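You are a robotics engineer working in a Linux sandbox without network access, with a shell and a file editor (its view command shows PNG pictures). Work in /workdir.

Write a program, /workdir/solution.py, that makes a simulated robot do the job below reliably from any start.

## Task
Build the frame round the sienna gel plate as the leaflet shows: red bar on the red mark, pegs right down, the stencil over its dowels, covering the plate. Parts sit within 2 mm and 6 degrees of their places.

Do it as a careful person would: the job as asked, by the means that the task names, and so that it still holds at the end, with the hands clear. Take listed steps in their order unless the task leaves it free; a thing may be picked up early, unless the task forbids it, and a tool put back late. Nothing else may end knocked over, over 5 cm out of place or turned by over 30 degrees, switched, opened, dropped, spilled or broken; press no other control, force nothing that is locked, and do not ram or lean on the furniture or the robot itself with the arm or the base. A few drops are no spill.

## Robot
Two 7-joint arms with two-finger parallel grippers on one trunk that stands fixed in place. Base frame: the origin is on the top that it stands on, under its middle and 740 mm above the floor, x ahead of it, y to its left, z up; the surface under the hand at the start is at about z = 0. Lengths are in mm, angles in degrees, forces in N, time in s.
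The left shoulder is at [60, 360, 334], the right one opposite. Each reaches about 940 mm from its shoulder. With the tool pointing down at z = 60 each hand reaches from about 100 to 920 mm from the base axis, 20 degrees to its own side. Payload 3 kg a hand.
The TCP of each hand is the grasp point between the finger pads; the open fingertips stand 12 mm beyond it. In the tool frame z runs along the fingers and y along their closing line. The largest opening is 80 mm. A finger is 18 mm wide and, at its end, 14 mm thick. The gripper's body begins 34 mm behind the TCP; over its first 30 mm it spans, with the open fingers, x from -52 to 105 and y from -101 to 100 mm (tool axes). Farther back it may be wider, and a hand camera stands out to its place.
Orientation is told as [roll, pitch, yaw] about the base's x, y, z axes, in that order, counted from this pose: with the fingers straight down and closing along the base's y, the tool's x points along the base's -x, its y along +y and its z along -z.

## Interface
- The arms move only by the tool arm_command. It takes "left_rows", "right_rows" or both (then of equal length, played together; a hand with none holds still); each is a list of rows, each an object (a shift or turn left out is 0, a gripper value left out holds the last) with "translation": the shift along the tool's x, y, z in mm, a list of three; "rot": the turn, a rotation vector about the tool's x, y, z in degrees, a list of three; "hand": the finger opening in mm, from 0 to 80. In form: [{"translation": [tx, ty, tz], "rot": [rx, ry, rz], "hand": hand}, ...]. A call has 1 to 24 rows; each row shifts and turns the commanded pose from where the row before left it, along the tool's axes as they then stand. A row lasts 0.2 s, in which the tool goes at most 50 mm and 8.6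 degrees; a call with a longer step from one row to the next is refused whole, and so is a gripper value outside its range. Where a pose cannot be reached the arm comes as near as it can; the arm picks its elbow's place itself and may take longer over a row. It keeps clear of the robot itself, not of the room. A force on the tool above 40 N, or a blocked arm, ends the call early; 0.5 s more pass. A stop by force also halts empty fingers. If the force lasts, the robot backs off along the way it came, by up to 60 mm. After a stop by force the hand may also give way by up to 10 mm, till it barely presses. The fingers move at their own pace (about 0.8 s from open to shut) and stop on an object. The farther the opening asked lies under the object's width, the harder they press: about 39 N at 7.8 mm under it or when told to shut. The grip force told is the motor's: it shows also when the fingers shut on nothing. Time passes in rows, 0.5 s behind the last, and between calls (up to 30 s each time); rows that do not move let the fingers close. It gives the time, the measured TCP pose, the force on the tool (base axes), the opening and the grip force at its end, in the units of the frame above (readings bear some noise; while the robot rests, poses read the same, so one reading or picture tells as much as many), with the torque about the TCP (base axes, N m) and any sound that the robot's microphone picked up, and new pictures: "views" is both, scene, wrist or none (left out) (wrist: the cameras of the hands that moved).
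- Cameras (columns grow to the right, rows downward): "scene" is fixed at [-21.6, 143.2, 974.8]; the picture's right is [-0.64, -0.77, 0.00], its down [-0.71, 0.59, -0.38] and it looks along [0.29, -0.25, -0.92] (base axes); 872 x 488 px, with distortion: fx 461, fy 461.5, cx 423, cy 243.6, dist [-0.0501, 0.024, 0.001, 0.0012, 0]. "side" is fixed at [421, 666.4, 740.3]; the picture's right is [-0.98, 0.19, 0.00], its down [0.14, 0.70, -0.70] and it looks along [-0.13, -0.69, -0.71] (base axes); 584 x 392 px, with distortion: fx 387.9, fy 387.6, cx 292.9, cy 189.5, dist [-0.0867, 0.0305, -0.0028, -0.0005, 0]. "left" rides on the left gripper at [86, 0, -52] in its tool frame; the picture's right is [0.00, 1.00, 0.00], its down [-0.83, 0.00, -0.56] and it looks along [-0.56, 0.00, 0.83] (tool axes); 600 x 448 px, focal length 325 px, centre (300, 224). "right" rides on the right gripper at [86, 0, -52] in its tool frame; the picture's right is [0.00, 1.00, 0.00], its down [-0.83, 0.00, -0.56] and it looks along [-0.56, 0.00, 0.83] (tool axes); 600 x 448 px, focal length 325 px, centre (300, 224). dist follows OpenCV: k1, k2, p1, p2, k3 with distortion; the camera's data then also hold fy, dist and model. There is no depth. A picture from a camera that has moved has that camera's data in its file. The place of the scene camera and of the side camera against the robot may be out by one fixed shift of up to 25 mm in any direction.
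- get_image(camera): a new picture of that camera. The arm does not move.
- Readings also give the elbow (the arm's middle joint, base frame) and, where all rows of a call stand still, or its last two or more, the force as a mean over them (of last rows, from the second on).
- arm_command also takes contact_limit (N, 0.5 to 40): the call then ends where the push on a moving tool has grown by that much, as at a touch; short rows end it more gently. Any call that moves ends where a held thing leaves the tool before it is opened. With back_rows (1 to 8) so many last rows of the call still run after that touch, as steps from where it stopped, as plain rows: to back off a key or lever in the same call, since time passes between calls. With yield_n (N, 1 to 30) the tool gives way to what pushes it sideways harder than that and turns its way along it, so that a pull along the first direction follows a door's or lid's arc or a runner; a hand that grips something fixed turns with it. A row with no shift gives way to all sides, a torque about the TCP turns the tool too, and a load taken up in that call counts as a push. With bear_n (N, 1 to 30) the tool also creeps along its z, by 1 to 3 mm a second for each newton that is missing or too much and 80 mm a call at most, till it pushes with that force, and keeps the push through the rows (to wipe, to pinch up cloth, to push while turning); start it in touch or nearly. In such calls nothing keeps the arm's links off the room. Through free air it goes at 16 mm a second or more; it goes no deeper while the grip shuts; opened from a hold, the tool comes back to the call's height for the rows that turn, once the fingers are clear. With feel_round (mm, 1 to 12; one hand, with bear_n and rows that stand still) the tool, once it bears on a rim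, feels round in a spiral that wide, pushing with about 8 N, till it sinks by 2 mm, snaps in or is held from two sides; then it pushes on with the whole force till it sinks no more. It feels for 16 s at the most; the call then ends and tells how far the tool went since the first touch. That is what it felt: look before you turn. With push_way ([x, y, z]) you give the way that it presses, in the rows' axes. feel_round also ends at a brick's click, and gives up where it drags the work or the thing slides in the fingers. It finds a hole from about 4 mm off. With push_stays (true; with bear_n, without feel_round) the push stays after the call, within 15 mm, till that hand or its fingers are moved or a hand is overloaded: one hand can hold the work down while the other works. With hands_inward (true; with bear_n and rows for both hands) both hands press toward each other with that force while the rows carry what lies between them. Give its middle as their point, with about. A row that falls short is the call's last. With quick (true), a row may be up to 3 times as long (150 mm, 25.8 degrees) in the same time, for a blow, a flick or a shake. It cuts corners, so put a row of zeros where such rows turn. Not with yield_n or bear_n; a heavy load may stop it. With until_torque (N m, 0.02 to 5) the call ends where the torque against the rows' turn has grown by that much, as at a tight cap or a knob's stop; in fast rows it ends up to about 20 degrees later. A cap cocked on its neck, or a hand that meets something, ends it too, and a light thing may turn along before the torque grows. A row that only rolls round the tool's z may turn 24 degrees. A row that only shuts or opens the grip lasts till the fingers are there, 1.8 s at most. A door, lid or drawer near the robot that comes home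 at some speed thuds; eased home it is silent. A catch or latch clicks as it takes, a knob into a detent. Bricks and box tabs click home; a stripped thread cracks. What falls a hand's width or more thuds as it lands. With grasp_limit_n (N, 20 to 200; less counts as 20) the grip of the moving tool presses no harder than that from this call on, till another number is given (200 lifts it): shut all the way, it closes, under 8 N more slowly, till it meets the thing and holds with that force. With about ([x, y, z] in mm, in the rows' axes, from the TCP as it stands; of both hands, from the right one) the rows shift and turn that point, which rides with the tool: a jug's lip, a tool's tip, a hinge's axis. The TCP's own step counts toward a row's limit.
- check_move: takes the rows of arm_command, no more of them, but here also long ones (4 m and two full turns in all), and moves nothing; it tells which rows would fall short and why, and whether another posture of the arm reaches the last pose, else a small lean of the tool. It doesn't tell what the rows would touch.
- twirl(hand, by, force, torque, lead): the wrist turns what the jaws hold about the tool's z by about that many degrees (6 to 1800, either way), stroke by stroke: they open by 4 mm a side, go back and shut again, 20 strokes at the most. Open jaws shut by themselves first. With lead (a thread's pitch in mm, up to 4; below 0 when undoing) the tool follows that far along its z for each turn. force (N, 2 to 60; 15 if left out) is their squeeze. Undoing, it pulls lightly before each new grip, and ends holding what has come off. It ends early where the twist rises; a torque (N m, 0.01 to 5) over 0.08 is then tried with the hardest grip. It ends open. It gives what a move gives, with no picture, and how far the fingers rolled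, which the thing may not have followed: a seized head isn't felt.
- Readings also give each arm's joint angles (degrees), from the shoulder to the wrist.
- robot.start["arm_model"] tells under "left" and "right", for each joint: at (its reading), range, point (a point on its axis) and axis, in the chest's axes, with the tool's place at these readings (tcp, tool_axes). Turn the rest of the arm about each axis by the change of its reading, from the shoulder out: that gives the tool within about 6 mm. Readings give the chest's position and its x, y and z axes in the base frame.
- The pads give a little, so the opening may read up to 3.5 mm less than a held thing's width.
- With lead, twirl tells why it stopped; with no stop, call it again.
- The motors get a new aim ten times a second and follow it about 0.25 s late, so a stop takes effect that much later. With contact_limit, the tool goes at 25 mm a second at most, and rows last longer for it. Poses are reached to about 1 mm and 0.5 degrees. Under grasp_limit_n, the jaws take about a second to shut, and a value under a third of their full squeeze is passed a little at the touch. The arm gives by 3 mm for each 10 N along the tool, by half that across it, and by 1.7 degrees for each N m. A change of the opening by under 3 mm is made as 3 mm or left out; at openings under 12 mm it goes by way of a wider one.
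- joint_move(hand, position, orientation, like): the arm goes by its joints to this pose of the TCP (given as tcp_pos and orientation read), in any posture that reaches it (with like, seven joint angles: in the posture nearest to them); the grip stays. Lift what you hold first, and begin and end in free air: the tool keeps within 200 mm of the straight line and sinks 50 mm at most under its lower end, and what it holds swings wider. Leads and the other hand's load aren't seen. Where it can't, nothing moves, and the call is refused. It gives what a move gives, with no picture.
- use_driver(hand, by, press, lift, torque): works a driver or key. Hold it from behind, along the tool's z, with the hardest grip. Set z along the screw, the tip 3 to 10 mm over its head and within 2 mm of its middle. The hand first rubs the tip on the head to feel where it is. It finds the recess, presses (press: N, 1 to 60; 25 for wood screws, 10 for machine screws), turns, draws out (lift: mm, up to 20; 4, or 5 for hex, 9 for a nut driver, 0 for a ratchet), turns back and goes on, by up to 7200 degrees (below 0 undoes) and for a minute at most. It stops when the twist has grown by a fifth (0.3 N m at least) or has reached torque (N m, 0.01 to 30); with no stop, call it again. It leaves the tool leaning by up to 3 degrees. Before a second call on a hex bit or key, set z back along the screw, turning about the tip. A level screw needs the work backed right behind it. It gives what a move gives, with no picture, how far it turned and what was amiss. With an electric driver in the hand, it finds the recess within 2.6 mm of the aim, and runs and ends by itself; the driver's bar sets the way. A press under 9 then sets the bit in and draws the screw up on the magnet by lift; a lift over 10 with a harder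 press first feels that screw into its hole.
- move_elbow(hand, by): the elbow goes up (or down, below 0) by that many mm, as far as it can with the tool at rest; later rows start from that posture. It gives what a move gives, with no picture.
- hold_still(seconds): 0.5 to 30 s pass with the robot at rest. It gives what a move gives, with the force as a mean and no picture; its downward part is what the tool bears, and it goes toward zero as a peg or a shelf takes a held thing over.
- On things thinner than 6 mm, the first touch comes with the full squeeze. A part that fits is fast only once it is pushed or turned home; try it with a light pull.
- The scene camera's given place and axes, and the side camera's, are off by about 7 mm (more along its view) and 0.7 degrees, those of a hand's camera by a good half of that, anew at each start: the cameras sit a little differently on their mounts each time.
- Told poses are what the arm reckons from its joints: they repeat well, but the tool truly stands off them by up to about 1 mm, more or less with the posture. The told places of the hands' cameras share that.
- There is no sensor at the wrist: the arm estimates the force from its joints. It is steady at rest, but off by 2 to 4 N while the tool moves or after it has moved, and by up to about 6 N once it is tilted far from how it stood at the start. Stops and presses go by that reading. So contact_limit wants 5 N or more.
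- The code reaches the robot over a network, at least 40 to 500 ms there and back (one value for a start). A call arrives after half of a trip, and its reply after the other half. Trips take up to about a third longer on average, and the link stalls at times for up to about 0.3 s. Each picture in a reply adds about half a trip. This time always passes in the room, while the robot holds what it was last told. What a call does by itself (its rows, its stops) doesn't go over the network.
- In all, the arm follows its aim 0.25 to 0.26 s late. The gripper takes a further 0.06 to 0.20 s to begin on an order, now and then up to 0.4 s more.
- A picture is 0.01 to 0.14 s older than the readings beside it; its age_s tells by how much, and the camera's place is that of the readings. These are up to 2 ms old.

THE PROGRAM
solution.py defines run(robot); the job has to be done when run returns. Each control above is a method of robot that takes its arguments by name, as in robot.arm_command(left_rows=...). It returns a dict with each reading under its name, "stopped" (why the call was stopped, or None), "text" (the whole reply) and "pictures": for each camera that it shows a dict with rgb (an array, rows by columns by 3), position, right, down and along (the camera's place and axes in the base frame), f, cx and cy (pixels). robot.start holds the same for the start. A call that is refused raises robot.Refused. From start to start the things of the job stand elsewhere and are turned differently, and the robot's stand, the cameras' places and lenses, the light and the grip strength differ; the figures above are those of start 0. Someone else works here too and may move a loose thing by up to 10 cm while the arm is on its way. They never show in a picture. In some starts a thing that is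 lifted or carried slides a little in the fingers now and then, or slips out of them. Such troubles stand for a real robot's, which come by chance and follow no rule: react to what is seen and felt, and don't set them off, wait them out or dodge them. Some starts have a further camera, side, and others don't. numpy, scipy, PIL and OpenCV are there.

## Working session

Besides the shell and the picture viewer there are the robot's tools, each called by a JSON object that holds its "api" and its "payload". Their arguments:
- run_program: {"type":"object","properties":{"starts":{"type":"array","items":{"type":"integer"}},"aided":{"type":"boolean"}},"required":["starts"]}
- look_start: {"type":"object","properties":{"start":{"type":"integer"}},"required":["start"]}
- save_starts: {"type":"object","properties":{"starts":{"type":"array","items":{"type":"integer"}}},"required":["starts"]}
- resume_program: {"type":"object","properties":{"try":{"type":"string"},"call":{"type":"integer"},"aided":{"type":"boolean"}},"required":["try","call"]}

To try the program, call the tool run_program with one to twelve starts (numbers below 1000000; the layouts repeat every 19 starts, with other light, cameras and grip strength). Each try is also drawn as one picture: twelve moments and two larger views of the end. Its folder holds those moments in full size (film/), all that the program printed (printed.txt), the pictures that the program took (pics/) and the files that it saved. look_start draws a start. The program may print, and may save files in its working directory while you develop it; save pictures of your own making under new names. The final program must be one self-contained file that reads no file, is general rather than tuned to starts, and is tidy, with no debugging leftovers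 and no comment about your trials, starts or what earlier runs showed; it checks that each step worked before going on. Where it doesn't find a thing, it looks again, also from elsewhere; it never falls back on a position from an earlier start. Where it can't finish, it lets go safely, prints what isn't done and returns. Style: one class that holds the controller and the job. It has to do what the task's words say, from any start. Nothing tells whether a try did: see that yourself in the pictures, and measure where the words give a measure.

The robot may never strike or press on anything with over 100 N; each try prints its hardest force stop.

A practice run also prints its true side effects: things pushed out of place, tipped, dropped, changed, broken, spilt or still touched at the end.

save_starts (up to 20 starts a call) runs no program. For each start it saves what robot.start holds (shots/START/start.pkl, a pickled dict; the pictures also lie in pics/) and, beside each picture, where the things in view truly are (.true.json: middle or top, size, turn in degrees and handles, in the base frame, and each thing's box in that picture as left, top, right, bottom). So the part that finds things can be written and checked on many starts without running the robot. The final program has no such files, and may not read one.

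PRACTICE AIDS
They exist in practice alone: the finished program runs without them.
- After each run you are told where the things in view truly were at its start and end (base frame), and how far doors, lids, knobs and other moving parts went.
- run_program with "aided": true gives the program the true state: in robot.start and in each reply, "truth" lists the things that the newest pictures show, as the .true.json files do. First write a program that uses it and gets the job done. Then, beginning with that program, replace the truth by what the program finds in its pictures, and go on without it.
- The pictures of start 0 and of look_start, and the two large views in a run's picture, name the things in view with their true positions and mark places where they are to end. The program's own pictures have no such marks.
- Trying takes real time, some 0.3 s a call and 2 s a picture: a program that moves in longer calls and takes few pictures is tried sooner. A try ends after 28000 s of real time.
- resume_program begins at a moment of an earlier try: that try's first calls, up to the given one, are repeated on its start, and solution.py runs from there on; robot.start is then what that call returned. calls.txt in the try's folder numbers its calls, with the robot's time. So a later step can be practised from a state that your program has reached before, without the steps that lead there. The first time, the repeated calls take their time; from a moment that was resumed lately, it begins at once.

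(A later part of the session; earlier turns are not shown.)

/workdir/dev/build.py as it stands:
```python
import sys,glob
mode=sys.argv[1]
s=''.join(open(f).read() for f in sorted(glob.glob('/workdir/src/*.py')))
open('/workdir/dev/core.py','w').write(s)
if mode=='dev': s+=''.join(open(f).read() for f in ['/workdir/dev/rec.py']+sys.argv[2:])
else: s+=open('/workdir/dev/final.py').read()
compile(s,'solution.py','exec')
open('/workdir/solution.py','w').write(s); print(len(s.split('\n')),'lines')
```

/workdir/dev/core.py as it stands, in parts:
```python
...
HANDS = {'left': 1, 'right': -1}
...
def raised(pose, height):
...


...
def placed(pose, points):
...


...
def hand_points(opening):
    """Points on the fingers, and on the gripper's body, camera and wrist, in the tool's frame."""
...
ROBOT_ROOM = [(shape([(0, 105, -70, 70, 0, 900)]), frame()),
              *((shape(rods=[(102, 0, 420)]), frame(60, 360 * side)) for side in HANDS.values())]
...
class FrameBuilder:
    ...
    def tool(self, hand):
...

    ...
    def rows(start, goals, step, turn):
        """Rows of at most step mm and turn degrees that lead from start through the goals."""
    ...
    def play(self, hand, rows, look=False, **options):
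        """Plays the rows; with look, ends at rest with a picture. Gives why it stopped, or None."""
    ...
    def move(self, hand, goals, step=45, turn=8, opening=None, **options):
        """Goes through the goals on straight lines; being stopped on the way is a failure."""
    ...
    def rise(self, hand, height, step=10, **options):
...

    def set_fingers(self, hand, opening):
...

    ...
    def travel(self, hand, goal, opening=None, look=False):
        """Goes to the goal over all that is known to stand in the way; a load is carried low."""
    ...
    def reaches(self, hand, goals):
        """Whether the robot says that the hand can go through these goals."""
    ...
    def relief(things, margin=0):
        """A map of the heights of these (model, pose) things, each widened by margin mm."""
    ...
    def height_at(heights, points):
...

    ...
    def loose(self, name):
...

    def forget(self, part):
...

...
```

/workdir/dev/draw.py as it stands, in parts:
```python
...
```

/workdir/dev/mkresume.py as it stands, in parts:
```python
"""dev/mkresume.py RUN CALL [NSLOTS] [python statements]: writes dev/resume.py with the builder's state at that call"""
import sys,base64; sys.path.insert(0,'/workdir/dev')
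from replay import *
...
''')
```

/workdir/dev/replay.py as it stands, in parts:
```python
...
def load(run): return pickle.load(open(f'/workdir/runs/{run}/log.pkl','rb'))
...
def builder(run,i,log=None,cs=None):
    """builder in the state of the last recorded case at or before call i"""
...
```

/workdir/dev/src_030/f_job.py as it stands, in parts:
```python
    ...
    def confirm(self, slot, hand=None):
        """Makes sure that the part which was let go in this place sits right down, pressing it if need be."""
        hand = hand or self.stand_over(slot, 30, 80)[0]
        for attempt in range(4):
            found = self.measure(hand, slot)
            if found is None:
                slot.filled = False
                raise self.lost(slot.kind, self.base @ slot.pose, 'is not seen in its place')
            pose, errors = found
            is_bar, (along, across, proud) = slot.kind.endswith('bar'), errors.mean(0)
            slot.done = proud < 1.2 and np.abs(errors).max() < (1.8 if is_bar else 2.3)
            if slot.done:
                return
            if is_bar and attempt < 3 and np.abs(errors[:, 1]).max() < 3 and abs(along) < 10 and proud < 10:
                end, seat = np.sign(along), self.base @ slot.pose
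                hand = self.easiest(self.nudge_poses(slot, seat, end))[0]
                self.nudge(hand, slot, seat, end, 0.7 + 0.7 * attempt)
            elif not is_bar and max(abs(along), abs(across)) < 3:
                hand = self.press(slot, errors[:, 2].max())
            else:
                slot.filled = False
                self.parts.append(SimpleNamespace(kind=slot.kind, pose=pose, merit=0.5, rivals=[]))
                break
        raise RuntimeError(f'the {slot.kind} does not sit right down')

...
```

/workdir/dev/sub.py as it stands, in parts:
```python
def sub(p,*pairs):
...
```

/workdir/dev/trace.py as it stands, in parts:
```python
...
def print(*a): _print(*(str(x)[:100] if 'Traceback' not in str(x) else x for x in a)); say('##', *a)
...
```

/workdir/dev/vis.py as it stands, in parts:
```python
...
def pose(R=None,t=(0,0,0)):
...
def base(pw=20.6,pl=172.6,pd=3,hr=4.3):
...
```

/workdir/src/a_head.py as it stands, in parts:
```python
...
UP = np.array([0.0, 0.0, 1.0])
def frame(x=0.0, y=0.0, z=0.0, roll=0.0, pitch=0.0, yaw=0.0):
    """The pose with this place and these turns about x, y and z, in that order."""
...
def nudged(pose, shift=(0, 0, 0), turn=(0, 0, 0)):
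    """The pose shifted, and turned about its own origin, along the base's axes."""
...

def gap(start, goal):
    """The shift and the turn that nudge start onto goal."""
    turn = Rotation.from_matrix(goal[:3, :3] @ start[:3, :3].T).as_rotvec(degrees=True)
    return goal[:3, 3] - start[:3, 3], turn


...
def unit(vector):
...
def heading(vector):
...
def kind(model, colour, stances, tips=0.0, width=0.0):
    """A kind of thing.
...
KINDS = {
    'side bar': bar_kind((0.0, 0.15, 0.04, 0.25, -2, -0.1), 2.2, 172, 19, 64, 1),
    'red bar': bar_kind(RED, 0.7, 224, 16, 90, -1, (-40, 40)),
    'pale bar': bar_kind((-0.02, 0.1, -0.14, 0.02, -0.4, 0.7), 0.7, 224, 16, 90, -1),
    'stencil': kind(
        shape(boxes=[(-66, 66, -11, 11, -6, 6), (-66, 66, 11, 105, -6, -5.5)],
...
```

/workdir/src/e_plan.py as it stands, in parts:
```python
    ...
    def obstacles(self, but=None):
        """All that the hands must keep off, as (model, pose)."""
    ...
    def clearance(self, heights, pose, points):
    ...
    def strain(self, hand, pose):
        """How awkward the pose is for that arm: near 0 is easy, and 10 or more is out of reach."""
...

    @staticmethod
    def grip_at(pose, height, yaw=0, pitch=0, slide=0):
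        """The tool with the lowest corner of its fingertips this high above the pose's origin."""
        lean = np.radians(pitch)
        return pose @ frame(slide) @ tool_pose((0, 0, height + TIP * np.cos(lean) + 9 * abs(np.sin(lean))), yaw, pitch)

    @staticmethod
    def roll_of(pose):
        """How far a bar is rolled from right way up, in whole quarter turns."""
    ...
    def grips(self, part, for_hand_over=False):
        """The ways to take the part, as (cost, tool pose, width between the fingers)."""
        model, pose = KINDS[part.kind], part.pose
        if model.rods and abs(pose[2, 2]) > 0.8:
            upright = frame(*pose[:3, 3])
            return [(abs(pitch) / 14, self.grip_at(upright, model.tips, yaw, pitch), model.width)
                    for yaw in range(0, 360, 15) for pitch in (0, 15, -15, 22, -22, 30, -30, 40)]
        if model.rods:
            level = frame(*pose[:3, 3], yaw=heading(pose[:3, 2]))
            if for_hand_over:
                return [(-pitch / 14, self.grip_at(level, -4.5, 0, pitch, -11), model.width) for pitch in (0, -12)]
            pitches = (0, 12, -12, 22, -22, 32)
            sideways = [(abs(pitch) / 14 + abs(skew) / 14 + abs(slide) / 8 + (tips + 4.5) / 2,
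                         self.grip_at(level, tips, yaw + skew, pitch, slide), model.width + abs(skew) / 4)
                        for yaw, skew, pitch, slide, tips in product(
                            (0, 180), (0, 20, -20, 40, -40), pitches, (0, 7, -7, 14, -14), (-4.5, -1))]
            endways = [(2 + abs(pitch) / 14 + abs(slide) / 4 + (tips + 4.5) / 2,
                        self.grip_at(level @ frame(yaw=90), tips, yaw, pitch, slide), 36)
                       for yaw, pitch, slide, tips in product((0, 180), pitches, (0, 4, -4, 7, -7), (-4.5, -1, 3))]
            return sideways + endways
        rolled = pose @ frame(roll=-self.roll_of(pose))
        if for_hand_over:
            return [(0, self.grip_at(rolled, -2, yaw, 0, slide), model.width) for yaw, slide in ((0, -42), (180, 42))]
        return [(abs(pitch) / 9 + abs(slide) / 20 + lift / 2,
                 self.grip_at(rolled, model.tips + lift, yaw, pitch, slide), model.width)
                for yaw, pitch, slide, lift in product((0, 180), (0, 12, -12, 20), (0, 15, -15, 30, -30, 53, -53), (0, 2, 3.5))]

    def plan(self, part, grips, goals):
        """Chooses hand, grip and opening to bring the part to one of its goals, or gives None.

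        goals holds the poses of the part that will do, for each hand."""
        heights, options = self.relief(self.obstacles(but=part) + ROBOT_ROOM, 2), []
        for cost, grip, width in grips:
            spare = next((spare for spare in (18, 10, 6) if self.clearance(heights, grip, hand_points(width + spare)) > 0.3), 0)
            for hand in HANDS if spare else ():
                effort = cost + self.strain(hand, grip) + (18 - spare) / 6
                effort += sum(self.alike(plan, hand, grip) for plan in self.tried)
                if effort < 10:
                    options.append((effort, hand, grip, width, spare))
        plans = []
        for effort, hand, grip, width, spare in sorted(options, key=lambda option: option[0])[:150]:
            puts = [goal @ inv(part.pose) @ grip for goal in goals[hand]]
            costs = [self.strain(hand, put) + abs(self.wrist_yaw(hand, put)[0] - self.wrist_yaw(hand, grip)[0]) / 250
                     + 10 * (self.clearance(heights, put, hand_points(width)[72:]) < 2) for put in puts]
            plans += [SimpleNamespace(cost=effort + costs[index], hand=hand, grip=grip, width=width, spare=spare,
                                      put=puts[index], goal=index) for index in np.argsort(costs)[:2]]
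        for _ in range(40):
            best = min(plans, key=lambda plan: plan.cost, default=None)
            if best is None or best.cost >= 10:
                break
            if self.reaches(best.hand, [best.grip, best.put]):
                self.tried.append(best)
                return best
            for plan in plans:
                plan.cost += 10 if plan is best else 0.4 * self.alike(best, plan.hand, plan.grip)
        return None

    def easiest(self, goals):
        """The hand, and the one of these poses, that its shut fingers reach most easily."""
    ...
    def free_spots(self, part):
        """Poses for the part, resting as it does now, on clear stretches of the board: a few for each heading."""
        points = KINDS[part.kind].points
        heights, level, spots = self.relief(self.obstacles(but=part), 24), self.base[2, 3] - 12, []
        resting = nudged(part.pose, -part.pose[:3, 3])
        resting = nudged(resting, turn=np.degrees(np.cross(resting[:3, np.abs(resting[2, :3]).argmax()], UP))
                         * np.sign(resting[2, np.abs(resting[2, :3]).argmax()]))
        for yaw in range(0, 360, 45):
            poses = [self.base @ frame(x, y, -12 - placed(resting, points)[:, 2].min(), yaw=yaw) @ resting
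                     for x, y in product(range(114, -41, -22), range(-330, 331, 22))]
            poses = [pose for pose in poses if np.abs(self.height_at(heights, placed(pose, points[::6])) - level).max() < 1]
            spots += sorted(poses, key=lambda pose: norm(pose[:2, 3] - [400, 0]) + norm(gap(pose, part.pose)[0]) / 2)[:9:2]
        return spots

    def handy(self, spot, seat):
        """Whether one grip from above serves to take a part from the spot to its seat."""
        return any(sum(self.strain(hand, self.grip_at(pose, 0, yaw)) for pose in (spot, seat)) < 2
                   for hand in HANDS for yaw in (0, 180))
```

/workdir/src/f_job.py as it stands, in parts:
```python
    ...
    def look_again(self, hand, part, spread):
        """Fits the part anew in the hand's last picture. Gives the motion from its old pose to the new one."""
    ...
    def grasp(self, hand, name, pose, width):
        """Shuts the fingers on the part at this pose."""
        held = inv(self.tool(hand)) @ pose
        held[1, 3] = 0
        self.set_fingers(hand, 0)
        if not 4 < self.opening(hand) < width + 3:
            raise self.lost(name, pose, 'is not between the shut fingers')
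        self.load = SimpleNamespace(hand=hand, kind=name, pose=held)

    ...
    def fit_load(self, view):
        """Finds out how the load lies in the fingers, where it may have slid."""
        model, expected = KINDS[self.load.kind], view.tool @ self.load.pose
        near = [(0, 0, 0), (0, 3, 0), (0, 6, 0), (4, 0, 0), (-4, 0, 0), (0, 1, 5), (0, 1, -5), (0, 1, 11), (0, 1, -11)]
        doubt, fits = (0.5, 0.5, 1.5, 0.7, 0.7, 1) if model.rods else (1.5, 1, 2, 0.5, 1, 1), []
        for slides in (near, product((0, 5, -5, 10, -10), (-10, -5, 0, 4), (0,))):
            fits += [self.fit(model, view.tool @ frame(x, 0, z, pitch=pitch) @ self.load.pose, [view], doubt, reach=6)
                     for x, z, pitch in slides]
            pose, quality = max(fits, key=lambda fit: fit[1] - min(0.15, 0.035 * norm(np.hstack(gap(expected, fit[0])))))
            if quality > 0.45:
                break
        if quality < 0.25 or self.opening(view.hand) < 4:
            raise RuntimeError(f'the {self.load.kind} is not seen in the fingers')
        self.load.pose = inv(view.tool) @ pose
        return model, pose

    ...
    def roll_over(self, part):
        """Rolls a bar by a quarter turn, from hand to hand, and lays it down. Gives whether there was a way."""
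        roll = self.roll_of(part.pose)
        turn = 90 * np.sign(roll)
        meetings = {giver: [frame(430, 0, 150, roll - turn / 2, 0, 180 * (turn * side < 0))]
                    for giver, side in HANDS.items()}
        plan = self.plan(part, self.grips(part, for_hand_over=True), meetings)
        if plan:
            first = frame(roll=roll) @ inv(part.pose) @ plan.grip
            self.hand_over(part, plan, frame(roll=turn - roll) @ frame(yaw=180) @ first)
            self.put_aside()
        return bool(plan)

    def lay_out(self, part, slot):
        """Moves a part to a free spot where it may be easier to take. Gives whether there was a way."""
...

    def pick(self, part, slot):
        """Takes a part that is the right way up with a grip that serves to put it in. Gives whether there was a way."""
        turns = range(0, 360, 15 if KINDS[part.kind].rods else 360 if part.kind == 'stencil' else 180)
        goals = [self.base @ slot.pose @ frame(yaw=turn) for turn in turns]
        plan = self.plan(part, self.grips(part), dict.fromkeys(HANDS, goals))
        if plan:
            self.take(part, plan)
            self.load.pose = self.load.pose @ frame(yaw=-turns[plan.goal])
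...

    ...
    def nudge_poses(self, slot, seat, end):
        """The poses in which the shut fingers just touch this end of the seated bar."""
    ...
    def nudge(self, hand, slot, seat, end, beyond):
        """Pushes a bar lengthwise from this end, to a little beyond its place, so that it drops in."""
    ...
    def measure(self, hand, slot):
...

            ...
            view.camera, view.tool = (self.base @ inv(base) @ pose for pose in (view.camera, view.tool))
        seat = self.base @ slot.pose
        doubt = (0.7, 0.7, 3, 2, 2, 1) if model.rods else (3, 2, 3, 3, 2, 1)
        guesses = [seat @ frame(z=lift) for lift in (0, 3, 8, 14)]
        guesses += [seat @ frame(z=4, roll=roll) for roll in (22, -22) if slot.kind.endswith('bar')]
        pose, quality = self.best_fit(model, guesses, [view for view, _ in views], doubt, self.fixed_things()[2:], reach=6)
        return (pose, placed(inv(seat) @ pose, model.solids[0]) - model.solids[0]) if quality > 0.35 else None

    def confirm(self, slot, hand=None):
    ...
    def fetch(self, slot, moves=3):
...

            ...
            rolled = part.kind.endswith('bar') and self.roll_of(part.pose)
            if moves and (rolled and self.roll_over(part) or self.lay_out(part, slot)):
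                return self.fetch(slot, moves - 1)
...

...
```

```bash
cd /workdir && cat > /tmp/e6.py <<'EOF'
import sys; sys.path.insert(0,'/workdir/dev')
from sub import sub
sub('src/f_job.py',
('''            seat = self.base @ slot.pose
            wedged = is_bar and abs(seat[:3, 1] @ pose[:3, 2]) > 0.25 and proud < 7
            if is_bar and not wedged and attempt < 3 and np.abs(errors[:, 1]).max() < 3 and abs(along) < 10 and proud < 10:
                hand = self.easiest(self.nudge_poses(slot, seat, np.sign(along)))[0]
                self.nudge(hand, slot, seat, np.sign(along), 0.7 + 0.7 * attempt)
            elif wedged or not is_bar and max(abs(along), abs(across)) < 3:
''','''            if is_bar and attempt < 3 and np.abs(errors[:, 1]).max() < 3 and abs(along) < 10 and proud < 10:
                end, seat = np.sign(along), self.base @ slot.pose
                hand = self.easiest(self.nudge_poses(slot, seat, end))[0]
                self.nudge(hand, slot, seat, end, 0.7 + 0.7 * attempt)
            elif not is_bar and max(abs(along), abs(across)) < 3:
'''),
('''        guesses += [seat @ frame(z=4, roll=roll) for roll in (22, -22) if slot.kind.endswith('bar')]
''','''        guesses += [seat @ frame(0, y, 4, roll) for y in (-2, 2) for roll in (24, -24) if slot.kind.endswith('bar')]
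'''),
('''        held[1, 3] = 0
''','''        held[1, 3] = 0
        if not KINDS[name].rods:
            held = squared(held, (0, 1, 0))
'''))
sub('src/a_head.py',
('''def gap(start, goal):''','''def squared(pose, direction):
    """The pose turned just so far that the nearest of its axes lies along the direction."""
    axis = max([*pose[:3, :3].T, *-pose[:3, :3].T], key=lambda axis: axis @ direction)
    return nudged(pose, turn=unit(np.cross(axis, direction)) * np.degrees(np.arccos(min(1, axis @ direction))))


def gap(start, goal):'''))
sub('src/e_plan.py',
('''        resting = nudged(part.pose, -part.pose[:3, 3])
        resting = nudged(resting, turn=np.degrees(np.cross(resting[:3, np.abs(resting[2, :3]).argmax()], UP))
                         * np.sign(resting[2, np.abs(resting[2, :3]).argmax()]))
''','''        resting = squared(nudged(part.pose, -part.pose[:3, 3]), UP)
'''),
('''        rolled = pose @ frame(roll=-self.roll_of(pose))
''','''        level = pose if part.kind == 'stencil' else pose @ frame(roll=-heading(pose[2, [2, 1]]))
'''),
('self.grip_at(rolled, -2, yaw, 0, slide)','self.grip_at(level, -2, yaw, 0, slide)'),
('''        return [(abs(pitch) / 9 + abs(slide) / 20 + lift / 2,
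                 self.grip_at(rolled, model.tips + lift, yaw, pitch, slide), model.width)
                for yaw, pitch, slide, lift in product((0, 180), (0, 12, -12, 20), (0, 15, -15, 30, -30, 53, -53), (0, 2, 3.5))]
''','''        slides = [slide for slide in (0, 15, -15, 30, -30, 53, -53, 112, -112) if abs(slide) <= model.boxes[0, 0, 1]]
        return [(abs(pitch) / 9 + abs(slide) / 20 + lift / 2,
                 self.grip_at(level, model.tips + lift, yaw, pitch, slide), model.width)
                for yaw, pitch, slide, lift in product((0, 180), (0, 12, -12, 20), slides, (0, 2, 3.5))]
'''))
sub('src/f_job.py',
('''            first = frame(roll=roll) @ inv(part.pose) @ plan.grip
''','''            first = frame(roll=heading(part.pose[2, [2, 1]])) @ inv(part.pose) @ plan.grip
'''))
EOF
python /tmp/e6.py; python dev/mkresume.py 032_start19 158 1 "global TRIES; TRIES = 4" >/dev/null && python dev/build.py dev dev/trace.py dev/resume.py
```

```text
1391 lines
```

{"api": "resume_program", "payload": {"try": "runs/032_start19", "call": 158, "aided": true}}

```text
start 19: the program ran to its end; ended at 527 s after 46 calls; force stops 0; side effects: none; picture: runs/035_start19/film.png
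truly, at the start (base frame, mm): dark side bar middle [385.0, 183.0, 22.0], turned -88.0 degrees; dark side bar middle [385.0, -167.0, 22.0], turned -92.0 degrees; pale front bar middle [385.0, -227.0, 20.0], turned 1.0 degrees; red back bar middle [385.0, -287.0, 20.0], turned -1.0 degrees; yellow peg middle [245.0, -167.0, 30.0], turned -90.0 degrees; yellow peg middle [245.0, -217.0, 30.0], turned -90.0 degrees; yellow peg middle [245.0, -267.0, 30.0], turned -90.0 degrees; yellow peg middle [245.0, -317.0, 30.0], turned -90.0 degrees; register dowel middle [232.0, 155.0, 30.0], turned 81.0 degrees; register dowel middle [245.0, 258.0, 30.0], turned -90.0 degrees; framed pebble stencil middle [351.0, 309.0, 19.0], turned -145.0 degrees; frame leaflet middle [620.0, 8.0, 133.0], turned -90.0 degrees; gel plate base middle [320.0, 8.0, 26.0], turned -90.0 degrees; frame project board middle [355.0, 8.0, 16.0], turned -90.0 degrees; spotted cloth middle [332.0, 521.0, 15.0], its own corners [[468.0, 591.0, 1.0], [253.0, 601.0, 1.0], [205.0, 443.0, 1.0], [448.0, 453.0, 2.0]], 38% lying open
truly, at the end (base frame, mm): dark side bar middle [320.0, 98.0, 31.0], turned -90.0 degrees; dark side bar middle [321.0, -82.0, 31.0], turned -90.0 degrees; pale front bar middle [385.0, -227.0, 20.0], turned 1.0 degrees; red back bar middle [385.0, 7.0, 32.0], turned 90.0 degrees; yellow peg middle [245.0, -167.0, 30.0], turned -90.0 degrees; yellow peg middle [245.0, -217.0, 30.0], turned -90.0 degrees; yellow peg middle [245.0, -267.0, 30.0], turned -90.0 degrees; yellow peg middle [245.0, -317.0, 30.0], turned -90.0 degrees; register dowel middle [232.0, 155.0, 30.0], turned 81.0 degrees; register dowel middle [245.0, 258.0, 30.0], turned -90.0 degrees; framed pebble stencil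 middle [351.0, 309.0, 19.0], turned -145.0 degrees; gel plate base middle [320.0, 8.0, 26.0], turned -90.0 degrees; frame project board middle [355.0, 8.0, 16.0], turned -90.0 degrees; frame leaflet middle [620.0, 8.0, 133.0], turned -90.0 degrees; spotted cloth middle [332.0, 521.0, 15.0], its own corners [[468.0, 591.0, 1.0], [253.0, 601.0, 1.0], [205.0, 443.0, 1.0], [448.0, 453.0, 2.0]], 38% lying open
red bar: the red bar does not sit right down
red bar: the red bar is not between the shut fingers
cpu 8 s
```

```bash
cd /workdir && grep -v note_parts runs/035_start19/trace.txt | cut -c1-220 | head -24
```

```text
   6  428s measure: red bar err mean [0.5 -2.3 4.4] max 9.8 base [320.4 8.3 24.4] ERR[-0.5 0.0 0.3] t28/28 !!
## red bar: the red bar does not sit right down
   6  428s recover: done
   7  428s plan: red bar (388.5 9.0 37.3|z -0.47 -0.01 0.88|x90) -> left cost 1.8 open 38 grip (388.5 9.0 53.8|z -0.00 0.00 -1.00|x90) put (392.1 8.5 47.0|z -0.47 -0.00 -0.88|x90)
   9  435s look_again: red bar (389.2 9.4 36.8|z -0.47 -0.01 0.88|x90) q0.88 ERR[0.2 0.4 -0.2] t28/28
  12  442s look_again: red bar (389.0 9.1 36.8|z -0.47 -0.01 0.88|x90) q0.78 ERR[-0.0 0.1 -0.2] t28/28
## red bar: the red bar is not between the shut fingers
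  15  448s recover: done
  21  464s plan: red bar (386.1 8.5 36.0|z -0.40 -0.00 0.91|x90) -> right cost 5.7 open 38 grip (385.7 120.5 49.1|z -0.00 0.00 -1.00|x-90) put (389.3 120.5 44.3|z -0.40 -0.00 -0.91|x-90) !!
  23  472s look_again: red bar (386.1 8.4 37.0|z -0.41 0.00 0.91|x90) q0.86 ERR[0.1 0.4 1.0] t24/25
  27  481s grasp: right w20.2 f30 held (111.9 0.0 13.0|z 0.00 0.00 -1.00|x-180)
  31  488s fit_load: red bar held (111.6 0.1 22.8|z 0.06 0.00 -1.00|x-180) w18.9 ERR[-0.1 -0.3 -0.1] t3/4
  33  492s fit_load: red bar held (111.7 0.0 22.8|z 0.06 -0.00 -1.00|x-180) w18.9 ERR[-0.5 0.2 0.7] t0/3 !!
  46  526s measure: red bar err mean [-0.6 -0.2 -0.2] max 0.6 base [320.0 8.3 24.4] ERR[-0.7 0.8 0.1] t1/0
## cpu 8 s
```

```bash
cd /workdir && cat > /tmp/e7.py <<'EOF'
import sys; sys.path.insert(0,'/workdir/dev')
from sub import sub
sub('src/f_job.py',
('''        held = inv(self.tool(hand)) @ pose
        held[1, 3] = 0
        if not KINDS[name].rods:
            held = squared(held, (0, 1, 0))
''','''        held = self.as_held(name, pose, self.tool(hand))
'''),
('< width + 3:','< width + 6:'))
sub('src/e_plan.py',
('''    def plan(self, part, grips, goals):''','''    @staticmethod
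    def as_held(name, pose, grip):
        """A part's pose in the tool's frame once the fingers have shut on it: they centre it, and square a flat one."""
        held = inv(grip) @ pose
        held[1, 3] = 0
        return held if KINDS[name].rods else squared(held, (0, 1, 0))

    def plan(self, part, grips, goals):'''),
('''            puts = [goal @ inv(part.pose) @ grip for goal in goals[hand]]
''','''            hold = inv(self.as_held(part.kind, part.pose, grip))
            puts = [goal @ hold for goal in goals[hand]]
'''))
sub('src/f_job.py',
('''            first = frame(roll=heading(part.pose[2, [2, 1]])) @ inv(part.pose) @ plan.grip
''','''            first = frame(roll=roll) @ inv(self.as_held(part.kind, part.pose, plan.grip))
'''))
EOF
python /tmp/e7.py; grep -n "measure: peg\|plan: peg" runs/032_start35/trace.txt | cut -c1-130 | sed -n 5,14p; python dev/mkresume.py 032_start33 451 1 && python dev/build.py dev dev/trace.py dev/resume.py
```

```text
97: 306  751s plan: peg (245.0 -418.0 29.5|z -0.00 0.00 1.00|x-0) -> left cost 3.5 open 34 grip (245.0 -418.0 51.7|z -0.22 -0.13 -
104: 343  827s measure: peg err mean [-0.4 -0.3 0.0] max 0.5 base [319.7 -141.8 24.5] ERR[0.7 -0.2 -0.1] t1/1
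107: 348  833s plan: peg (245.3 -467.8 29.5|z -0.00 -0.00 1.00|x0) -> right cost 4.0 open 34 grip (245.3 -467.8 52.7|z -0.64 0.00 
116: 364  865s plan: peg (243.5 -284.7 19.1|z -0.91 -0.40 0.14|x-156) -> none !!
117: 364  865s plan: peg (243.5 -284.7 19.1|z -0.91 -0.40 0.14|x-156) -> none !!
118: 364  865s plan: peg (277.9 -347.2 19.1|z 0.99 -0.04 0.14|x-2) -> none !!
119: 367  871s plan: peg (277.9 -347.2 19.1|z 0.99 -0.04 0.14|x-2) -> left cost 1.2 open 34 grip (277.9 -347.2 26.9|z 0.00 0.00 -1
125: 382  907s plan: peg (301.1 34.2 20.1|z 1.00 -0.03 0.00|x-2) -> left cost 0.8 open 34 grip (290.2 34.6 27.9|z 0.00 0.00 -1.00|
135: 431 1013s measure: peg err mean [-0.0 -0.7 -0.0] max 0.8 base [319.2 -142.5 23.7] ERR[-0.6 -1.5 -0.9] t1/0
136: 431 1013s plan: peg (243.5 -284.7 19.1|z -0.91 -0.40 0.14|x-156) -> none !!
[('side bar', True, np.True_), ('side bar', True, np.True_), ('red bar', True, np.True_), ('pale bar', True, np.True_), ('peg', True, np.True_), ('peg', True, np.True_), ('peg', True, np.True_)] None [('stencil', array([439., 214.,  18.])), ('dowel', array([279., 202.,  29.])), ('dowel', array([244.,  98.,  29.])), ('peg', array([ 219., -270.,   19.]))]
1396 lines
```

{"api": "resume_program", "payload": {"try": "runs/032_start33", "call": 451, "aided": true}}

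```text
start 33: the program ran to its end; ended at 1095 s after 108 calls; force stops 0; side effects: none; picture: runs/036_start33/film.png
truly, at the start (base frame, mm): dark side bar middle [420.0, 118.0, 22.0], turned -96.0 degrees; dark side bar middle [385.0, -267.0, 22.0], turned -92.0 degrees; pale front bar middle [385.0, -327.0, 20.0], turned 1.0 degrees; red back bar middle [414.0, -418.0, 20.0], turned 161.0 degrees; yellow peg middle [245.0, -267.0, 30.0], turned -90.0 degrees; yellow peg middle [245.0, -317.0, 30.0], turned -90.0 degrees; yellow peg middle [245.0, -367.0, 30.0], turned -90.0 degrees; yellow peg middle [245.0, -417.0, 30.0], turned -90.0 degrees; register dowel middle [245.0, 98.0, 30.0], turned -90.0 degrees; register dowel middle [279.0, 202.0, 30.0], turned -7.0 degrees; framed pebble stencil middle [486.0, 219.0, 19.0], turned 94.0 degrees; frame leaflet middle [620.0, -92.0, 133.0], turned -90.0 degrees; teal t-shirt middle [329.0, -596.0, 32.0], its own corners (two of the hem, then the upper outer ends) [[242.0, -603.0, 2.0], [314.0, -591.0, 1.0], [374.0, -694.0, 1.0], [270.0, -520.0, 1.0]], the middle of its top edge [416.0, -619.0, 2.0], 21% lying open; frame project board middle [355.0, -92.0, 16.0], turned -90.0 degrees; gel plate base middle [320.0, -92.0, 26.0], turned -90.0 degrees
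truly, at the end (base frame, mm): dark side bar middle [320.0, -2.0, 31.0], turned 90.0 degrees; dark side bar middle [320.0, -182.0, 31.0], turned -90.0 degrees; pale front bar middle [256.0, -92.0, 32.0], turned 90.0 degrees; red back bar middle [384.0, -92.0, 32.0], turned 90.0 degrees; yellow peg middle [384.0, -2.0, 34.0], turned -92.0 degrees; yellow peg middle [256.0, -181.0, 34.0], turned -93.0 degrees; yellow peg middle [384.0, -182.0, 34.0], turned -114.0 degrees; yellow peg middle [256.0, -2.0, 34.0], turned -89.0 degrees; register dowel middle [245.0, 98.0, 30.0], turned -90.0 degrees; register dowel middle [279.0, 202.0, 30.0], turned -7.0 degrees; framed pebble stencil middle [486.0, 219.0, 19.0], turned 94.0 degrees; gel plate base middle [320.0, -92.0, 26.0], turned -90.0 degrees; frame project board middle [355.0, -92.0, 16.0], turned -90.0 degrees; frame leaflet middle [620.0, -92.0, 133.0], turned -90.0 degrees; teal t-shirt middle [329.0, -596.0, 32.0], its own corners (two of the hem, then the upper outer ends) [[242.0, -603.0, 2.0], [314.0, -591.0, 1.0], [374.0, -694.0, 1.0], [270.0, -520.0, 1.0]], the middle of its top edge [416.0, -619.0, 2.0], 21% lying open
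cpu 3 s
```

```bash
cd /workdir && grep -v note_parts runs/036_start33/trace.txt | cut -c1-220 | head -34
```

```text
   0  904s plan: peg (218.9 -269.7 18.9|z -0.65 -0.75 0.14|x-131) -> none !!
   1  904s plan: peg (218.9 -269.7 18.9|z -0.65 -0.75 0.14|x-131) -> left cost 5.0 open 44 grip (209.8 -280.3 26.7|z 0.00 0.00 -1.00|x9) put (423.2 102.7 25.7|z 0.09 0.11 -0.99|x9) !!
   4  912s look_again: peg (217.4 -270.7 18.1|z -0.64 -0.75 0.14|x-134) q0.75 ERR[-1.6 0.3 -0.9] t82/80
   8  919s grasp: left w17.2 f36 held (10.9 0.0 7.6|z -0.76 0.64 -0.14|x144)
   9  920s way_round: [193.8 55.5]
## [stop] 13 stopped in row 13 (left hand): the force on the tool changed by as much as was asked; the commanded pose now l
  16  934s plan: peg (434.4 105.1 19.1|z -0.66 -0.76 -0.00|x49) -> left cost 0.3 open 34 grip (441.6 113.5 26.9|z 0.00 0.00 -1.00|x49) put (439.5 12.5 122.7|z -0.24 -0.66 -0.71|x70)
  18  938s look_again: peg (439.2 110.2 19.1|z -0.55 -0.84 -0.00|x61) q0.62 ERR[-0.8 -1.8 0.1] t90/80 !!
  21  943s look_again: peg (439.3 110.5 19.1|z -0.54 -0.84 -0.00|x62) q0.41 ERR[-0.7 -1.5 0.1] t90/80 !!
  22  944s grasp: left w6.5 f36 held (-10.9 0.0 7.8|z -1.00 0.01 0.00|x61)
  25  949s fit_load: peg held (-3.8 0.0 -1.7|z -1.00 0.01 0.00|x57) w6.5 ERR[3.0 10.9 3.0] t45/35 !!
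  28  958s fit: hand_over peg q0.44 [-0.1 -0.8 -1.0 0.1 -0.0 -0.0] !!
  31  962s grasp: right w14.7 f36 held (-0.3 0.0 21.8|z 0.01 -0.00 -1.00|x0)
  38  978s way_round: [444.3 -183.0]
  41  984s fit_load: peg held (4.8 0.1 17.8|z 0.01 -0.00 -1.00|x-105) w14.7 ERR[0.7 2.9 -2.2] t0/10 !!
  43  987s fit_load: peg held (7.9 -0.1 16.4|z -0.18 -0.00 -0.98|x-105) w14.7 ERR[-0.0 0.3 -0.1] t11/10
  45  991s fit_load: peg held (8.0 0.0 16.3|z -0.18 -0.00 -0.98|x-105) w14.7 ERR[0.4 -0.6 0.1] t0/1
  65 1018s push_down: short 2.6 off [0.0 0.1 2.7] !!
## [stop] 66 stopped in row 3 (right hand): it sank and bears again, or is held from two sides; the commanded pose is now t
  74 1034s push_down: short 2.5 off [0.5 0.1 2.8] !!
## [stop] 75 stopped in row 3 (right hand): it sank and bears again, or is held from two sides; the commanded pose is now t
  83 1051s push_down: short 2.5 off [-0.5 0.7 2.7] !!
  88 1060s measure: peg err mean [-0.0 0.2 2.6] max 2.7 base [320.1 -91.8 24.2] ERR[0.0 0.2 0.2] t1/1 !!
 103 1086s push_down: short -0.7 off [0.2 -0.2 -0.7]
 107 1095s measure: peg err mean [-0.2 0.4 0.4] max 0.5 base [319.7 -92.1 23.3] ERR[-0.7 -0.1 -0.9] t1/0
## cpu 3 s
```

```bash
cd /workdir && cat > /tmp/e8.py <<'EOF'
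import sys; sys.path.insert(0,'/workdir/dev')
from sub import sub
sub('src/e_plan.py',
('''        resting = squared(nudged(part.pose, -part.pose[:3, 3]), UP)
''','''        resting = nudged(part.pose, -part.pose[:3, 3])
        if part.kind != 'peg' or abs(resting[2, 2]) > 0.3:
            resting = squared(resting, UP)
'''))
sub('src/f_job.py',('            if quality > 0.45:\n','            if quality > 0.45 or model.rods:\n'))
EOF
python /tmp/e8.py; python dev/mkresume.py 032_start35 431 3 && python dev/build.py dev dev/trace.py dev/resume.py
```

```text
[('side bar', True, np.True_), ('side bar', True, np.True_), ('red bar', True, np.True_), ('pale bar', True, np.True_), ('peg', True, np.True_), ('peg', True, np.True_), ('peg', True, np.True_)] None [('stencil', array([432., 197.,  19.])), ('dowel', array([154.,  21.,  18.])), ('dowel', array([279., 142.,  30.])), ('peg', array([ 244., -285.,   19.]))]
1398 lines
```

{"api": "resume_program", "payload": {"try": "runs/032_start35", "call": 431, "aided": true}}

```text
start 35: the program ran to its end; ended at 1193 s after 94 calls; force stops 0; side effects: none; picture: runs/037_start35/film.png
truly, at the start (base frame, mm): dark side bar middle [385.0, 33.0, 22.0], turned -88.0 degrees; dark side bar middle [385.0, -317.0, 22.0], turned -92.0 degrees; pale front bar middle [385.0, -377.0, 20.0], turned 1.0 degrees; red back bar middle [385.0, -437.0, 20.0], turned -1.0 degrees; yellow peg middle [245.0, -317.0, 30.0], turned -90.0 degrees; yellow peg middle [245.0, -367.0, 30.0], turned -90.0 degrees; yellow peg middle [245.0, -417.0, 30.0], turned -90.0 degrees; yellow peg middle [245.0, -467.0, 30.0], turned -90.0 degrees; register dowel middle [154.0, 22.0, 18.0], turned 72.0 degrees; register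 dowel middle [279.0, 143.0, 30.0], turned 37.0 degrees; framed pebble stencil middle [438.0, 150.0, 19.0], turned 7.0 degrees; frame leaflet middle [620.0, -142.0, 133.0], turned -90.0 degrees; teal t-shirt middle [329.0, -646.0, 32.0], its own corners (two of the hem, then the upper outer ends) [[241.0, -654.0, 2.0], [314.0, -641.0, 1.0], [374.0, -744.0, 1.0], [270.0, -570.0, 1.0]], the middle of its top edge [416.0, -669.0, 2.0], 21% lying open; gel plate base middle [320.0, -142.0, 26.0], turned -90.0 degrees; frame project board middle [355.0, -142.0, 16.0], turned -90.0 degrees
truly, at the end (base frame, mm): dark side bar middle [319.0, -52.0, 31.0], turned -90.0 degrees; dark side bar middle [319.0, -232.0, 31.0], turned -90.0 degrees; pale front bar middle [255.0, -142.0, 32.0], turned 90.0 degrees; red back bar middle [384.0, -141.0, 32.0], turned 90.0 degrees; yellow peg middle [384.0, -51.0, 34.0], turned -91.0 degrees; yellow peg middle [244.0, -283.0, 22.0], turned 76.0 degrees; yellow peg middle [255.0, -232.0, 34.0], turned -90.0 degrees; yellow peg middle [255.0, -52.0, 34.0], turned -154.0 degrees; register dowel middle [154.0, 22.0, 18.0], turned 72.0 degrees; register dowel middle [279.0, 143.0, 30.0], turned 37.0 degrees; framed pebble stencil middle [438.0, 150.0, 19.0], turned 8.0 degrees; teal t-shirt middle [329.0, -646.0, 32.0], its own corners (two of the hem, then the upper outer ends) [[241.0, -654.0, 2.0], [314.0, -641.0, 1.0], [374.0, -744.0, 1.0], [270.0, -570.0, 1.0]], the middle of its top edge [416.0, -669.0, 2.0], 21% lying open; spotted cloth middle [332.0, 371.0, 15.0], its own corners [[468.0, 441.0, 1.0], [253.0, 451.0, 1.0], [205.0, 293.0, 1.0], [448.0, 303.0, 2.0]], 38% lying open
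peg: no hand can take the peg
peg: no hand can take the peg
peg: no hand can take the peg
peg: the peg is not where it was seen
cpu 18 s
```

```bash
cd /workdir && grep -v note_parts runs/037_start35/trace.txt | cut -c1-200 | head -50
```

```text
   0 1013s plan: peg (243.5 -284.7 19.1|z -0.91 -0.40 0.14|x-156) -> none !!
   0 1013s plan: peg (243.5 -284.7 19.1|z -0.91 -0.40 0.14|x-156) -> none !!
## peg: no hand can take the peg
   0 1013s recover: done
   6 1023s plan: peg (243.5 -283.2 19.0|z 0.91 0.39 0.14|x23) -> none !!
   6 1023s plan: peg (243.5 -283.2 19.0|z 0.91 0.39 0.14|x23) -> none !!
## peg: no hand can take the peg
   6 1023s recover: done
  46 1100s plan: peg (241.8 -284.1 19.1|z -0.89 -0.43 0.14|x-154) -> none !!
  46 1100s plan: peg (241.8 -284.1 19.1|z -0.89 -0.43 0.14|x-154) -> none !!
## peg: no hand can take the peg
  46 1100s recover: done
  89 1181s plan: peg (90.9 -548.8 7.2|z 0.01 -0.99 0.14|x-90) -> none !!
  90 1181s plan: peg (90.9 -548.8 7.2|z 0.01 -0.99 0.14|x-90) -> right cost 6.4 open 39 grip (90.9 -548.8 17.9|z -0.19 0.50 -0.85|x110) put (431.7 34.5 29.0|z -0.50 -0.19 -0.85|x-159) !!
## peg: the peg is not where it was seen
  94 1193s recover: hover q0.15 (95.6 -553.1 7.4|z 0.02 -0.99 0.14|x-90) ERR[-148.4 -270.1 -14.6] t82/83 !!
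## cpu 18 s
```

```bash
cd /workdir && sed -i 's/(-4.5, -1, 3))\]/(-4.5, -1, 4))]/' src/e_plan.py && python dev/build.py dev dev/trace.py dev/resume.py && cat > /tmp/t3.py <<'EOF'
import sys; sys.path.insert(0,'/workdir/dev')
from replay import *
run='032_start35'; log=load(run); b=builder(run,431,log); part=b.loose('peg')[0]
H=b.relief(b.obstacles(but=part)+ROBOT_ROOM,2)
out=[]
for cost,grip,width in b.grips(part):
    c=b.clearance(H,grip,hand_points(width+6))
    if c>-1: out.append((round(cost+2+min(b.strain(h,grip) for h in HANDS),1),round(cost,1),round(float(c),1),width,grip[:3,3].round(),grip[:3,2].round(1)))
for o in sorted(out,key=lambda o:o[0])[:6]: print(o)
EOF
python /tmp/t3.py
```

```text
1398 lines
```

```bash
cd /workdir && cat > /tmp/t3.py <<'EOF'
import sys; sys.path.insert(0,'/workdir/dev')
from replay import *
run='032_start35'; log=load(run); b=builder(run,431,log); part=b.loose('peg')[0]; print(b.base[:3,3], part.pose[:3,3])
for margin in (2,0):
    H=b.relief(b.obstacles(but=part)+ROBOT_ROOM,margin)
    out=[]
    for cost,grip,width in b.grips(part):
        c=b.clearance(H,grip,hand_points(width+6))
        out.append((round(float(c),1),round(float(cost+2+min(b.strain(h,grip) for h in HANDS)),1),width,grip[:3,3].round(),grip[:3,2].round(1),round(heading(grip[:3,0]))))
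    for o in sorted(out,key=lambda o:-min(o[0],.4)*100+o[1])[:4]: print(margin,o)
EOF
python /tmp/t3.py
```

```text
[ 319.16 -142.46   23.66] [ 243.54 -284.67   19.09]
2 (-4.3, 9.5, 26.0, array([ 256., -279.,   32.]), array([ 0.1,  0.2, -1. ]), 64)
2 (-4.3, 19.2, 26.0, array([ 256., -279.,   32.]), array([ 0.1,  0.2, -1. ]), -116)
2 (-5.5, 8.7, 26.0, array([ 250., -282.,   32.]), array([ 0.1,  0.2, -1. ]), 64)
2 (-5.6, 8.4, 26.0, array([ 256., -279.,   30.]), array([ 0.,  0., -1.]), 64)
0 (-4.3, 8.7, 26.0, array([ 250., -282.,   32.]), array([ 0.1,  0.2, -1. ]), 64)
0 (-4.3, 9.5, 26.0, array([ 256., -279.,   32.]), array([ 0.1,  0.2, -1. ]), 64)
0 (-4.3, 18.4, 26.0, array([ 250., -282.,   32.]), array([ 0.1,  0.2, -1. ]), -116)
0 (-4.3, 19.2, 26.0, array([ 256., -279.,   32.]), array([ 0.1,  0.2, -1. ]), -116)
```

```bash
cd /workdir && cat > /tmp/e9.py <<'EOF'
import sys; sys.path.insert(0,'/workdir/dev')
from sub import sub
sub('src/e_plan.py',
('''    def handy(self, spot, seat):''','''    def lanes(self, part):
        """The (from, to) poses between which the shut fingers can push a lying rod onto open ground."""
        heights = self.relief(self.obstacles(but=part) + ROBOT_ROOM, 2)
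        top = placed(part.pose, KINDS[part.kind].points)[:, 2].max()
        for turn, yaw, depth, aside in product(range(0, 360, 15), range(0, 360, 90), (9, 4), (0, 5, -5)):
            lane = frame(*part.pose[:2, 3], top, yaw=turn) @ frame(y=aside)
            way = [self.grip_at(lane, -depth, yaw, slide=slide) for slide in range(-36, 29, 8)]
            ground = self.height_at(heights, placed(lane, [(x, 0, 0) for x in range(25, 80, 6)]))
            if (ground.max() < top - 10 and ground.min() > self.base[2, 3] - 14
                    and all(self.clearance(heights, pose, hand_points(0)) > 0.3 for pose in way)):
                yield way[0], way[-1]

    def handy(self, spot, seat):'''))
sub('src/f_job.py',
('''    def pick(self, part, slot):''','''    def shove(self, part):
        """Pushes a lying rod out of a corner where no grip gets at it. Gives whether there was a way."""
        options = sorted(product(HANDS, self.lanes(part)), key=lambda option: self.strain(option[0], option[1][0]))
        for hand, (start, end) in options[:10]:
            if self.reaches(hand, [start, end]):
                self.travel(hand, raised(start, 65), opening=80, look=True)
                self.look_again(hand, part, 3)
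                self.forget(part)
                self.last_seen[part.kind] = end[:3, 3]
                self.set_fingers(hand, 0)
                self.move(hand, [raised(start, 20)], 15)
                self.play(hand, self.rows(self.tool(hand), [start, end], 4, 2), contact_limit=10)
                self.rise(hand, 40)
                return True
        return False

    def pick(self, part, slot):'''),
('''(rolled and self.roll_over(part) or self.lay_out(part, slot)):''','''(rolled and self.roll_over(part) or self.lay_out(part, slot) or lying and self.shove(part)):'''))
EOF
python /tmp/e9.py; python dev/build.py dev dev/trace.py dev/resume.py; cat > /tmp/t3.py <<'EOF'
import sys; sys.path.insert(0,'/workdir/dev')
from replay import *
import time
run='032_start35'; log=load(run); b=builder(run,431,log); part=b.loose('peg')[0]; t=time.time()
L=list(b.lanes(part)); print(len(L),time.time()-t)
for s,e in L[:8]: print(s[:3,3],e[:3,3],round(heading(s[:3,0])),[round(float(b.strain(h,s)),1) for h in HANDS])
EOF
python /tmp/t3.py
```

```text
1426 lines
1 0.18506550788879395
[ 207.54 -279.67   37.34] [ 271.54 -279.67   37.34] 0 [0.2, 10.5]
```

{"api": "resume_program", "payload": {"try": "runs/032_start35", "call": 431, "aided": true}}

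```text
start 35: the program ran to its end; ended at 1257 s after 110 calls; force stops 0; side effects: none; picture: runs/038_start35/film.png
truly, at the start (base frame, mm): dark side bar middle [385.0, 33.0, 22.0], turned -88.0 degrees; dark side bar middle [385.0, -317.0, 22.0], turned -92.0 degrees; pale front bar middle [385.0, -377.0, 20.0], turned 1.0 degrees; red back bar middle [385.0, -437.0, 20.0], turned -1.0 degrees; yellow peg middle [245.0, -317.0, 30.0], turned -90.0 degrees; yellow peg middle [245.0, -367.0, 30.0], turned -90.0 degrees; yellow peg middle [245.0, -417.0, 30.0], turned -90.0 degrees; yellow peg middle [245.0, -467.0, 30.0], turned -90.0 degrees; register dowel middle [154.0, 22.0, 18.0], turned 72.0 degrees; register dowel middle [279.0, 143.0, 30.0], turned 37.0 degrees; framed pebble stencil middle [438.0, 150.0, 19.0], turned 7.0 degrees; frame leaflet middle [620.0, -142.0, 133.0], turned -90.0 degrees; teal t-shirt middle [329.0, -646.0, 32.0], its own corners (two of the hem, then the upper outer ends) [[241.0, -654.0, 2.0], [314.0, -641.0, 1.0], [374.0, -744.0, 1.0], [270.0, -570.0, 1.0]], the middle of its top edge [416.0, -669.0, 2.0], 21% lying open; gel plate base middle [320.0, -142.0, 26.0], turned -90.0 degrees; frame project board middle [355.0, -142.0, 16.0], turned -90.0 degrees
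truly, at the end (base frame, mm): dark side bar middle [320.0, -51.0, 31.0], turned -90.0 degrees; dark side bar middle [320.0, -231.0, 31.0], turned -90.0 degrees; pale front bar middle [256.0, -141.0, 32.0], turned 90.0 degrees; red back bar middle [384.0, -141.0, 32.0], turned 90.0 degrees; yellow peg middle [384.0, -51.0, 35.0], turned -88.0 degrees; yellow peg middle [400.0, -101.0, 39.0], turned -15.0 degrees; yellow peg middle [255.0, -232.0, 34.0], turned -90.0 degrees; yellow peg middle [255.0, -52.0, 34.0], turned -154.0 degrees; register dowel middle [154.0, 22.0, 18.0], turned 72.0 degrees; register dowel middle [279.0, 143.0, 30.0], turned 37.0 degrees; framed pebble stencil middle [438.0, 150.0, 19.0], turned 8.0 degrees; gel plate base middle [320.0, -142.0, 26.0], turned -90.0 degrees; frame project board middle [355.0, -142.0, 16.0], turned -90.0 degrees; frame leaflet middle [620.0, -142.0, 133.0], turned -90.0 degrees; teal t-shirt middle [329.0, -646.0, 32.0], its own corners (two of the hem, then the upper outer ends) [[241.0, -654.0, 2.0], [314.0, -641.0, 1.0], [374.0, -744.0, 1.0], [270.0, -570.0, 1.0]], the middle of its top edge [416.0, -669.0, 2.0], 21% lying open
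peg: stopped in row 17 (left hand): the held thing left the tool; the commanded pose is now the meas
peg: the peg is not where it was seen
peg: the peg is not where it was seen
peg: the peg is not where it was seen
cpu 13 s
```

```bash
cd /workdir; grep -v note_parts runs/038_start35/trace.txt | cut -c1-200 | head -50
```

```text
   0 1013s plan: peg (243.5 -284.7 19.1|z -0.91 -0.40 0.14|x-156) -> none !!
   0 1013s plan: peg (243.5 -284.7 19.1|z -0.91 -0.40 0.14|x-156) -> none !!
   6 1030s look_again: peg (245.6 -282.6 19.3|z -0.89 -0.42 0.14|x-156) q0.48 ERR[1.6 0.4 -2.7] t82/83 !!
## [stop] 9 stopped in row 13 (left hand): the force on the tool changed by as much as was asked; the commanded pose now l
  15 1054s plan: peg (258.1 -282.1 19.0|z -0.96 -0.24 0.14|x-166) -> none !!
  18 1059s plan: peg (258.1 -282.1 19.0|z -0.96 -0.24 0.14|x-166) -> left cost 8.7 open 54 grip (257.1 -278.2 36.9|z -0.05 0.20 -0.98|x104) put (386.7 38.0 36.2|z -0.05 0.20 -0.98|x105) !!
  20 1068s look_again: peg (258.4 -281.4 18.6|z -0.95 -0.27 0.14|x-166) q0.67 ERR[0.4 -0.4 -0.4] t82/80
  23 1074s look_again: peg (258.8 -281.4 18.4|z -0.95 -0.29 0.14|x-166) q0.71 ERR[0.8 -0.4 -0.6] t82/80
  24 1076s grasp: left w10.0 f30 held (-8.0 0.0 16.9|z 0.01 -0.99 -0.14|x-147)
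  25 1078s way_round: [204.4 -289.1] [201.9 10.9]
## [stop] 28 stopped in row 17 (left hand): the held thing left the tool; the commanded pose is now the measured one
## peg: stopped in row 17 (left hand): the held thing left the tool; the commanded pose is now the measured one
  30 1088s recover: done
  34 1094s plan: peg (390.1 -91.2 57.5|z -0.00 0.00 1.00|x0) -> left cost 0.0 open 34 grip (390.1 -91.2 77.8|z 0.00 0.00 -1.00|x75) put (383.9 -231.9 53.4|z -0.00 0.00 -1.00|x75)
  36 1103s look_again: peg (389.2 -89.3 57.5|z -0.00 0.00 1.00|x-0) q0.31 ERR[-10.8 11.7 18.5] t0/40 !!
## peg: the peg is not where it was seen
  41 1113s recover: hover q0.23 (386.8 -90.5 57.5|z 0.00 0.00 1.00|x0) ERR[-13.2 10.5 18.5] t0/40 !!
  49 1131s plan: peg (391.6 -99.9 57.5|z -0.00 0.00 1.00|x-0) -> left cost 0.3 open 34 grip (391.6 -99.9 77.8|z 0.00 0.00 -1.00|x120) put (383.9 -231.9 53.4|z -0.00 0.00 -1.00|x120)
## peg: the peg is not where it was seen
  53 1141s recover: hover q0.27 (390.8 -102.0 57.5|z 0.00 0.00 -1.00|x-0) ERR[-9.2 -1.0 18.5] t0/40 !!
 106 1246s plan: peg (393.4 -101.4 41.5|z 0.00 0.00 1.00|x0) -> left cost 0.0 open 34 grip (393.4 -101.4 61.8|z 0.00 0.00 -1.00|x75) put (383.9 -231.9 53.4|z 0.00 0.00 -1.00|x75)
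## peg: the peg is not where it was seen
 110 1256s recover: hover q0.29 (394.7 -98.3 41.5|z 0.00 0.00 1.00|x0) ERR[-5.3 2.7 2.5] t0/40 !!
## cpu 13 s
```

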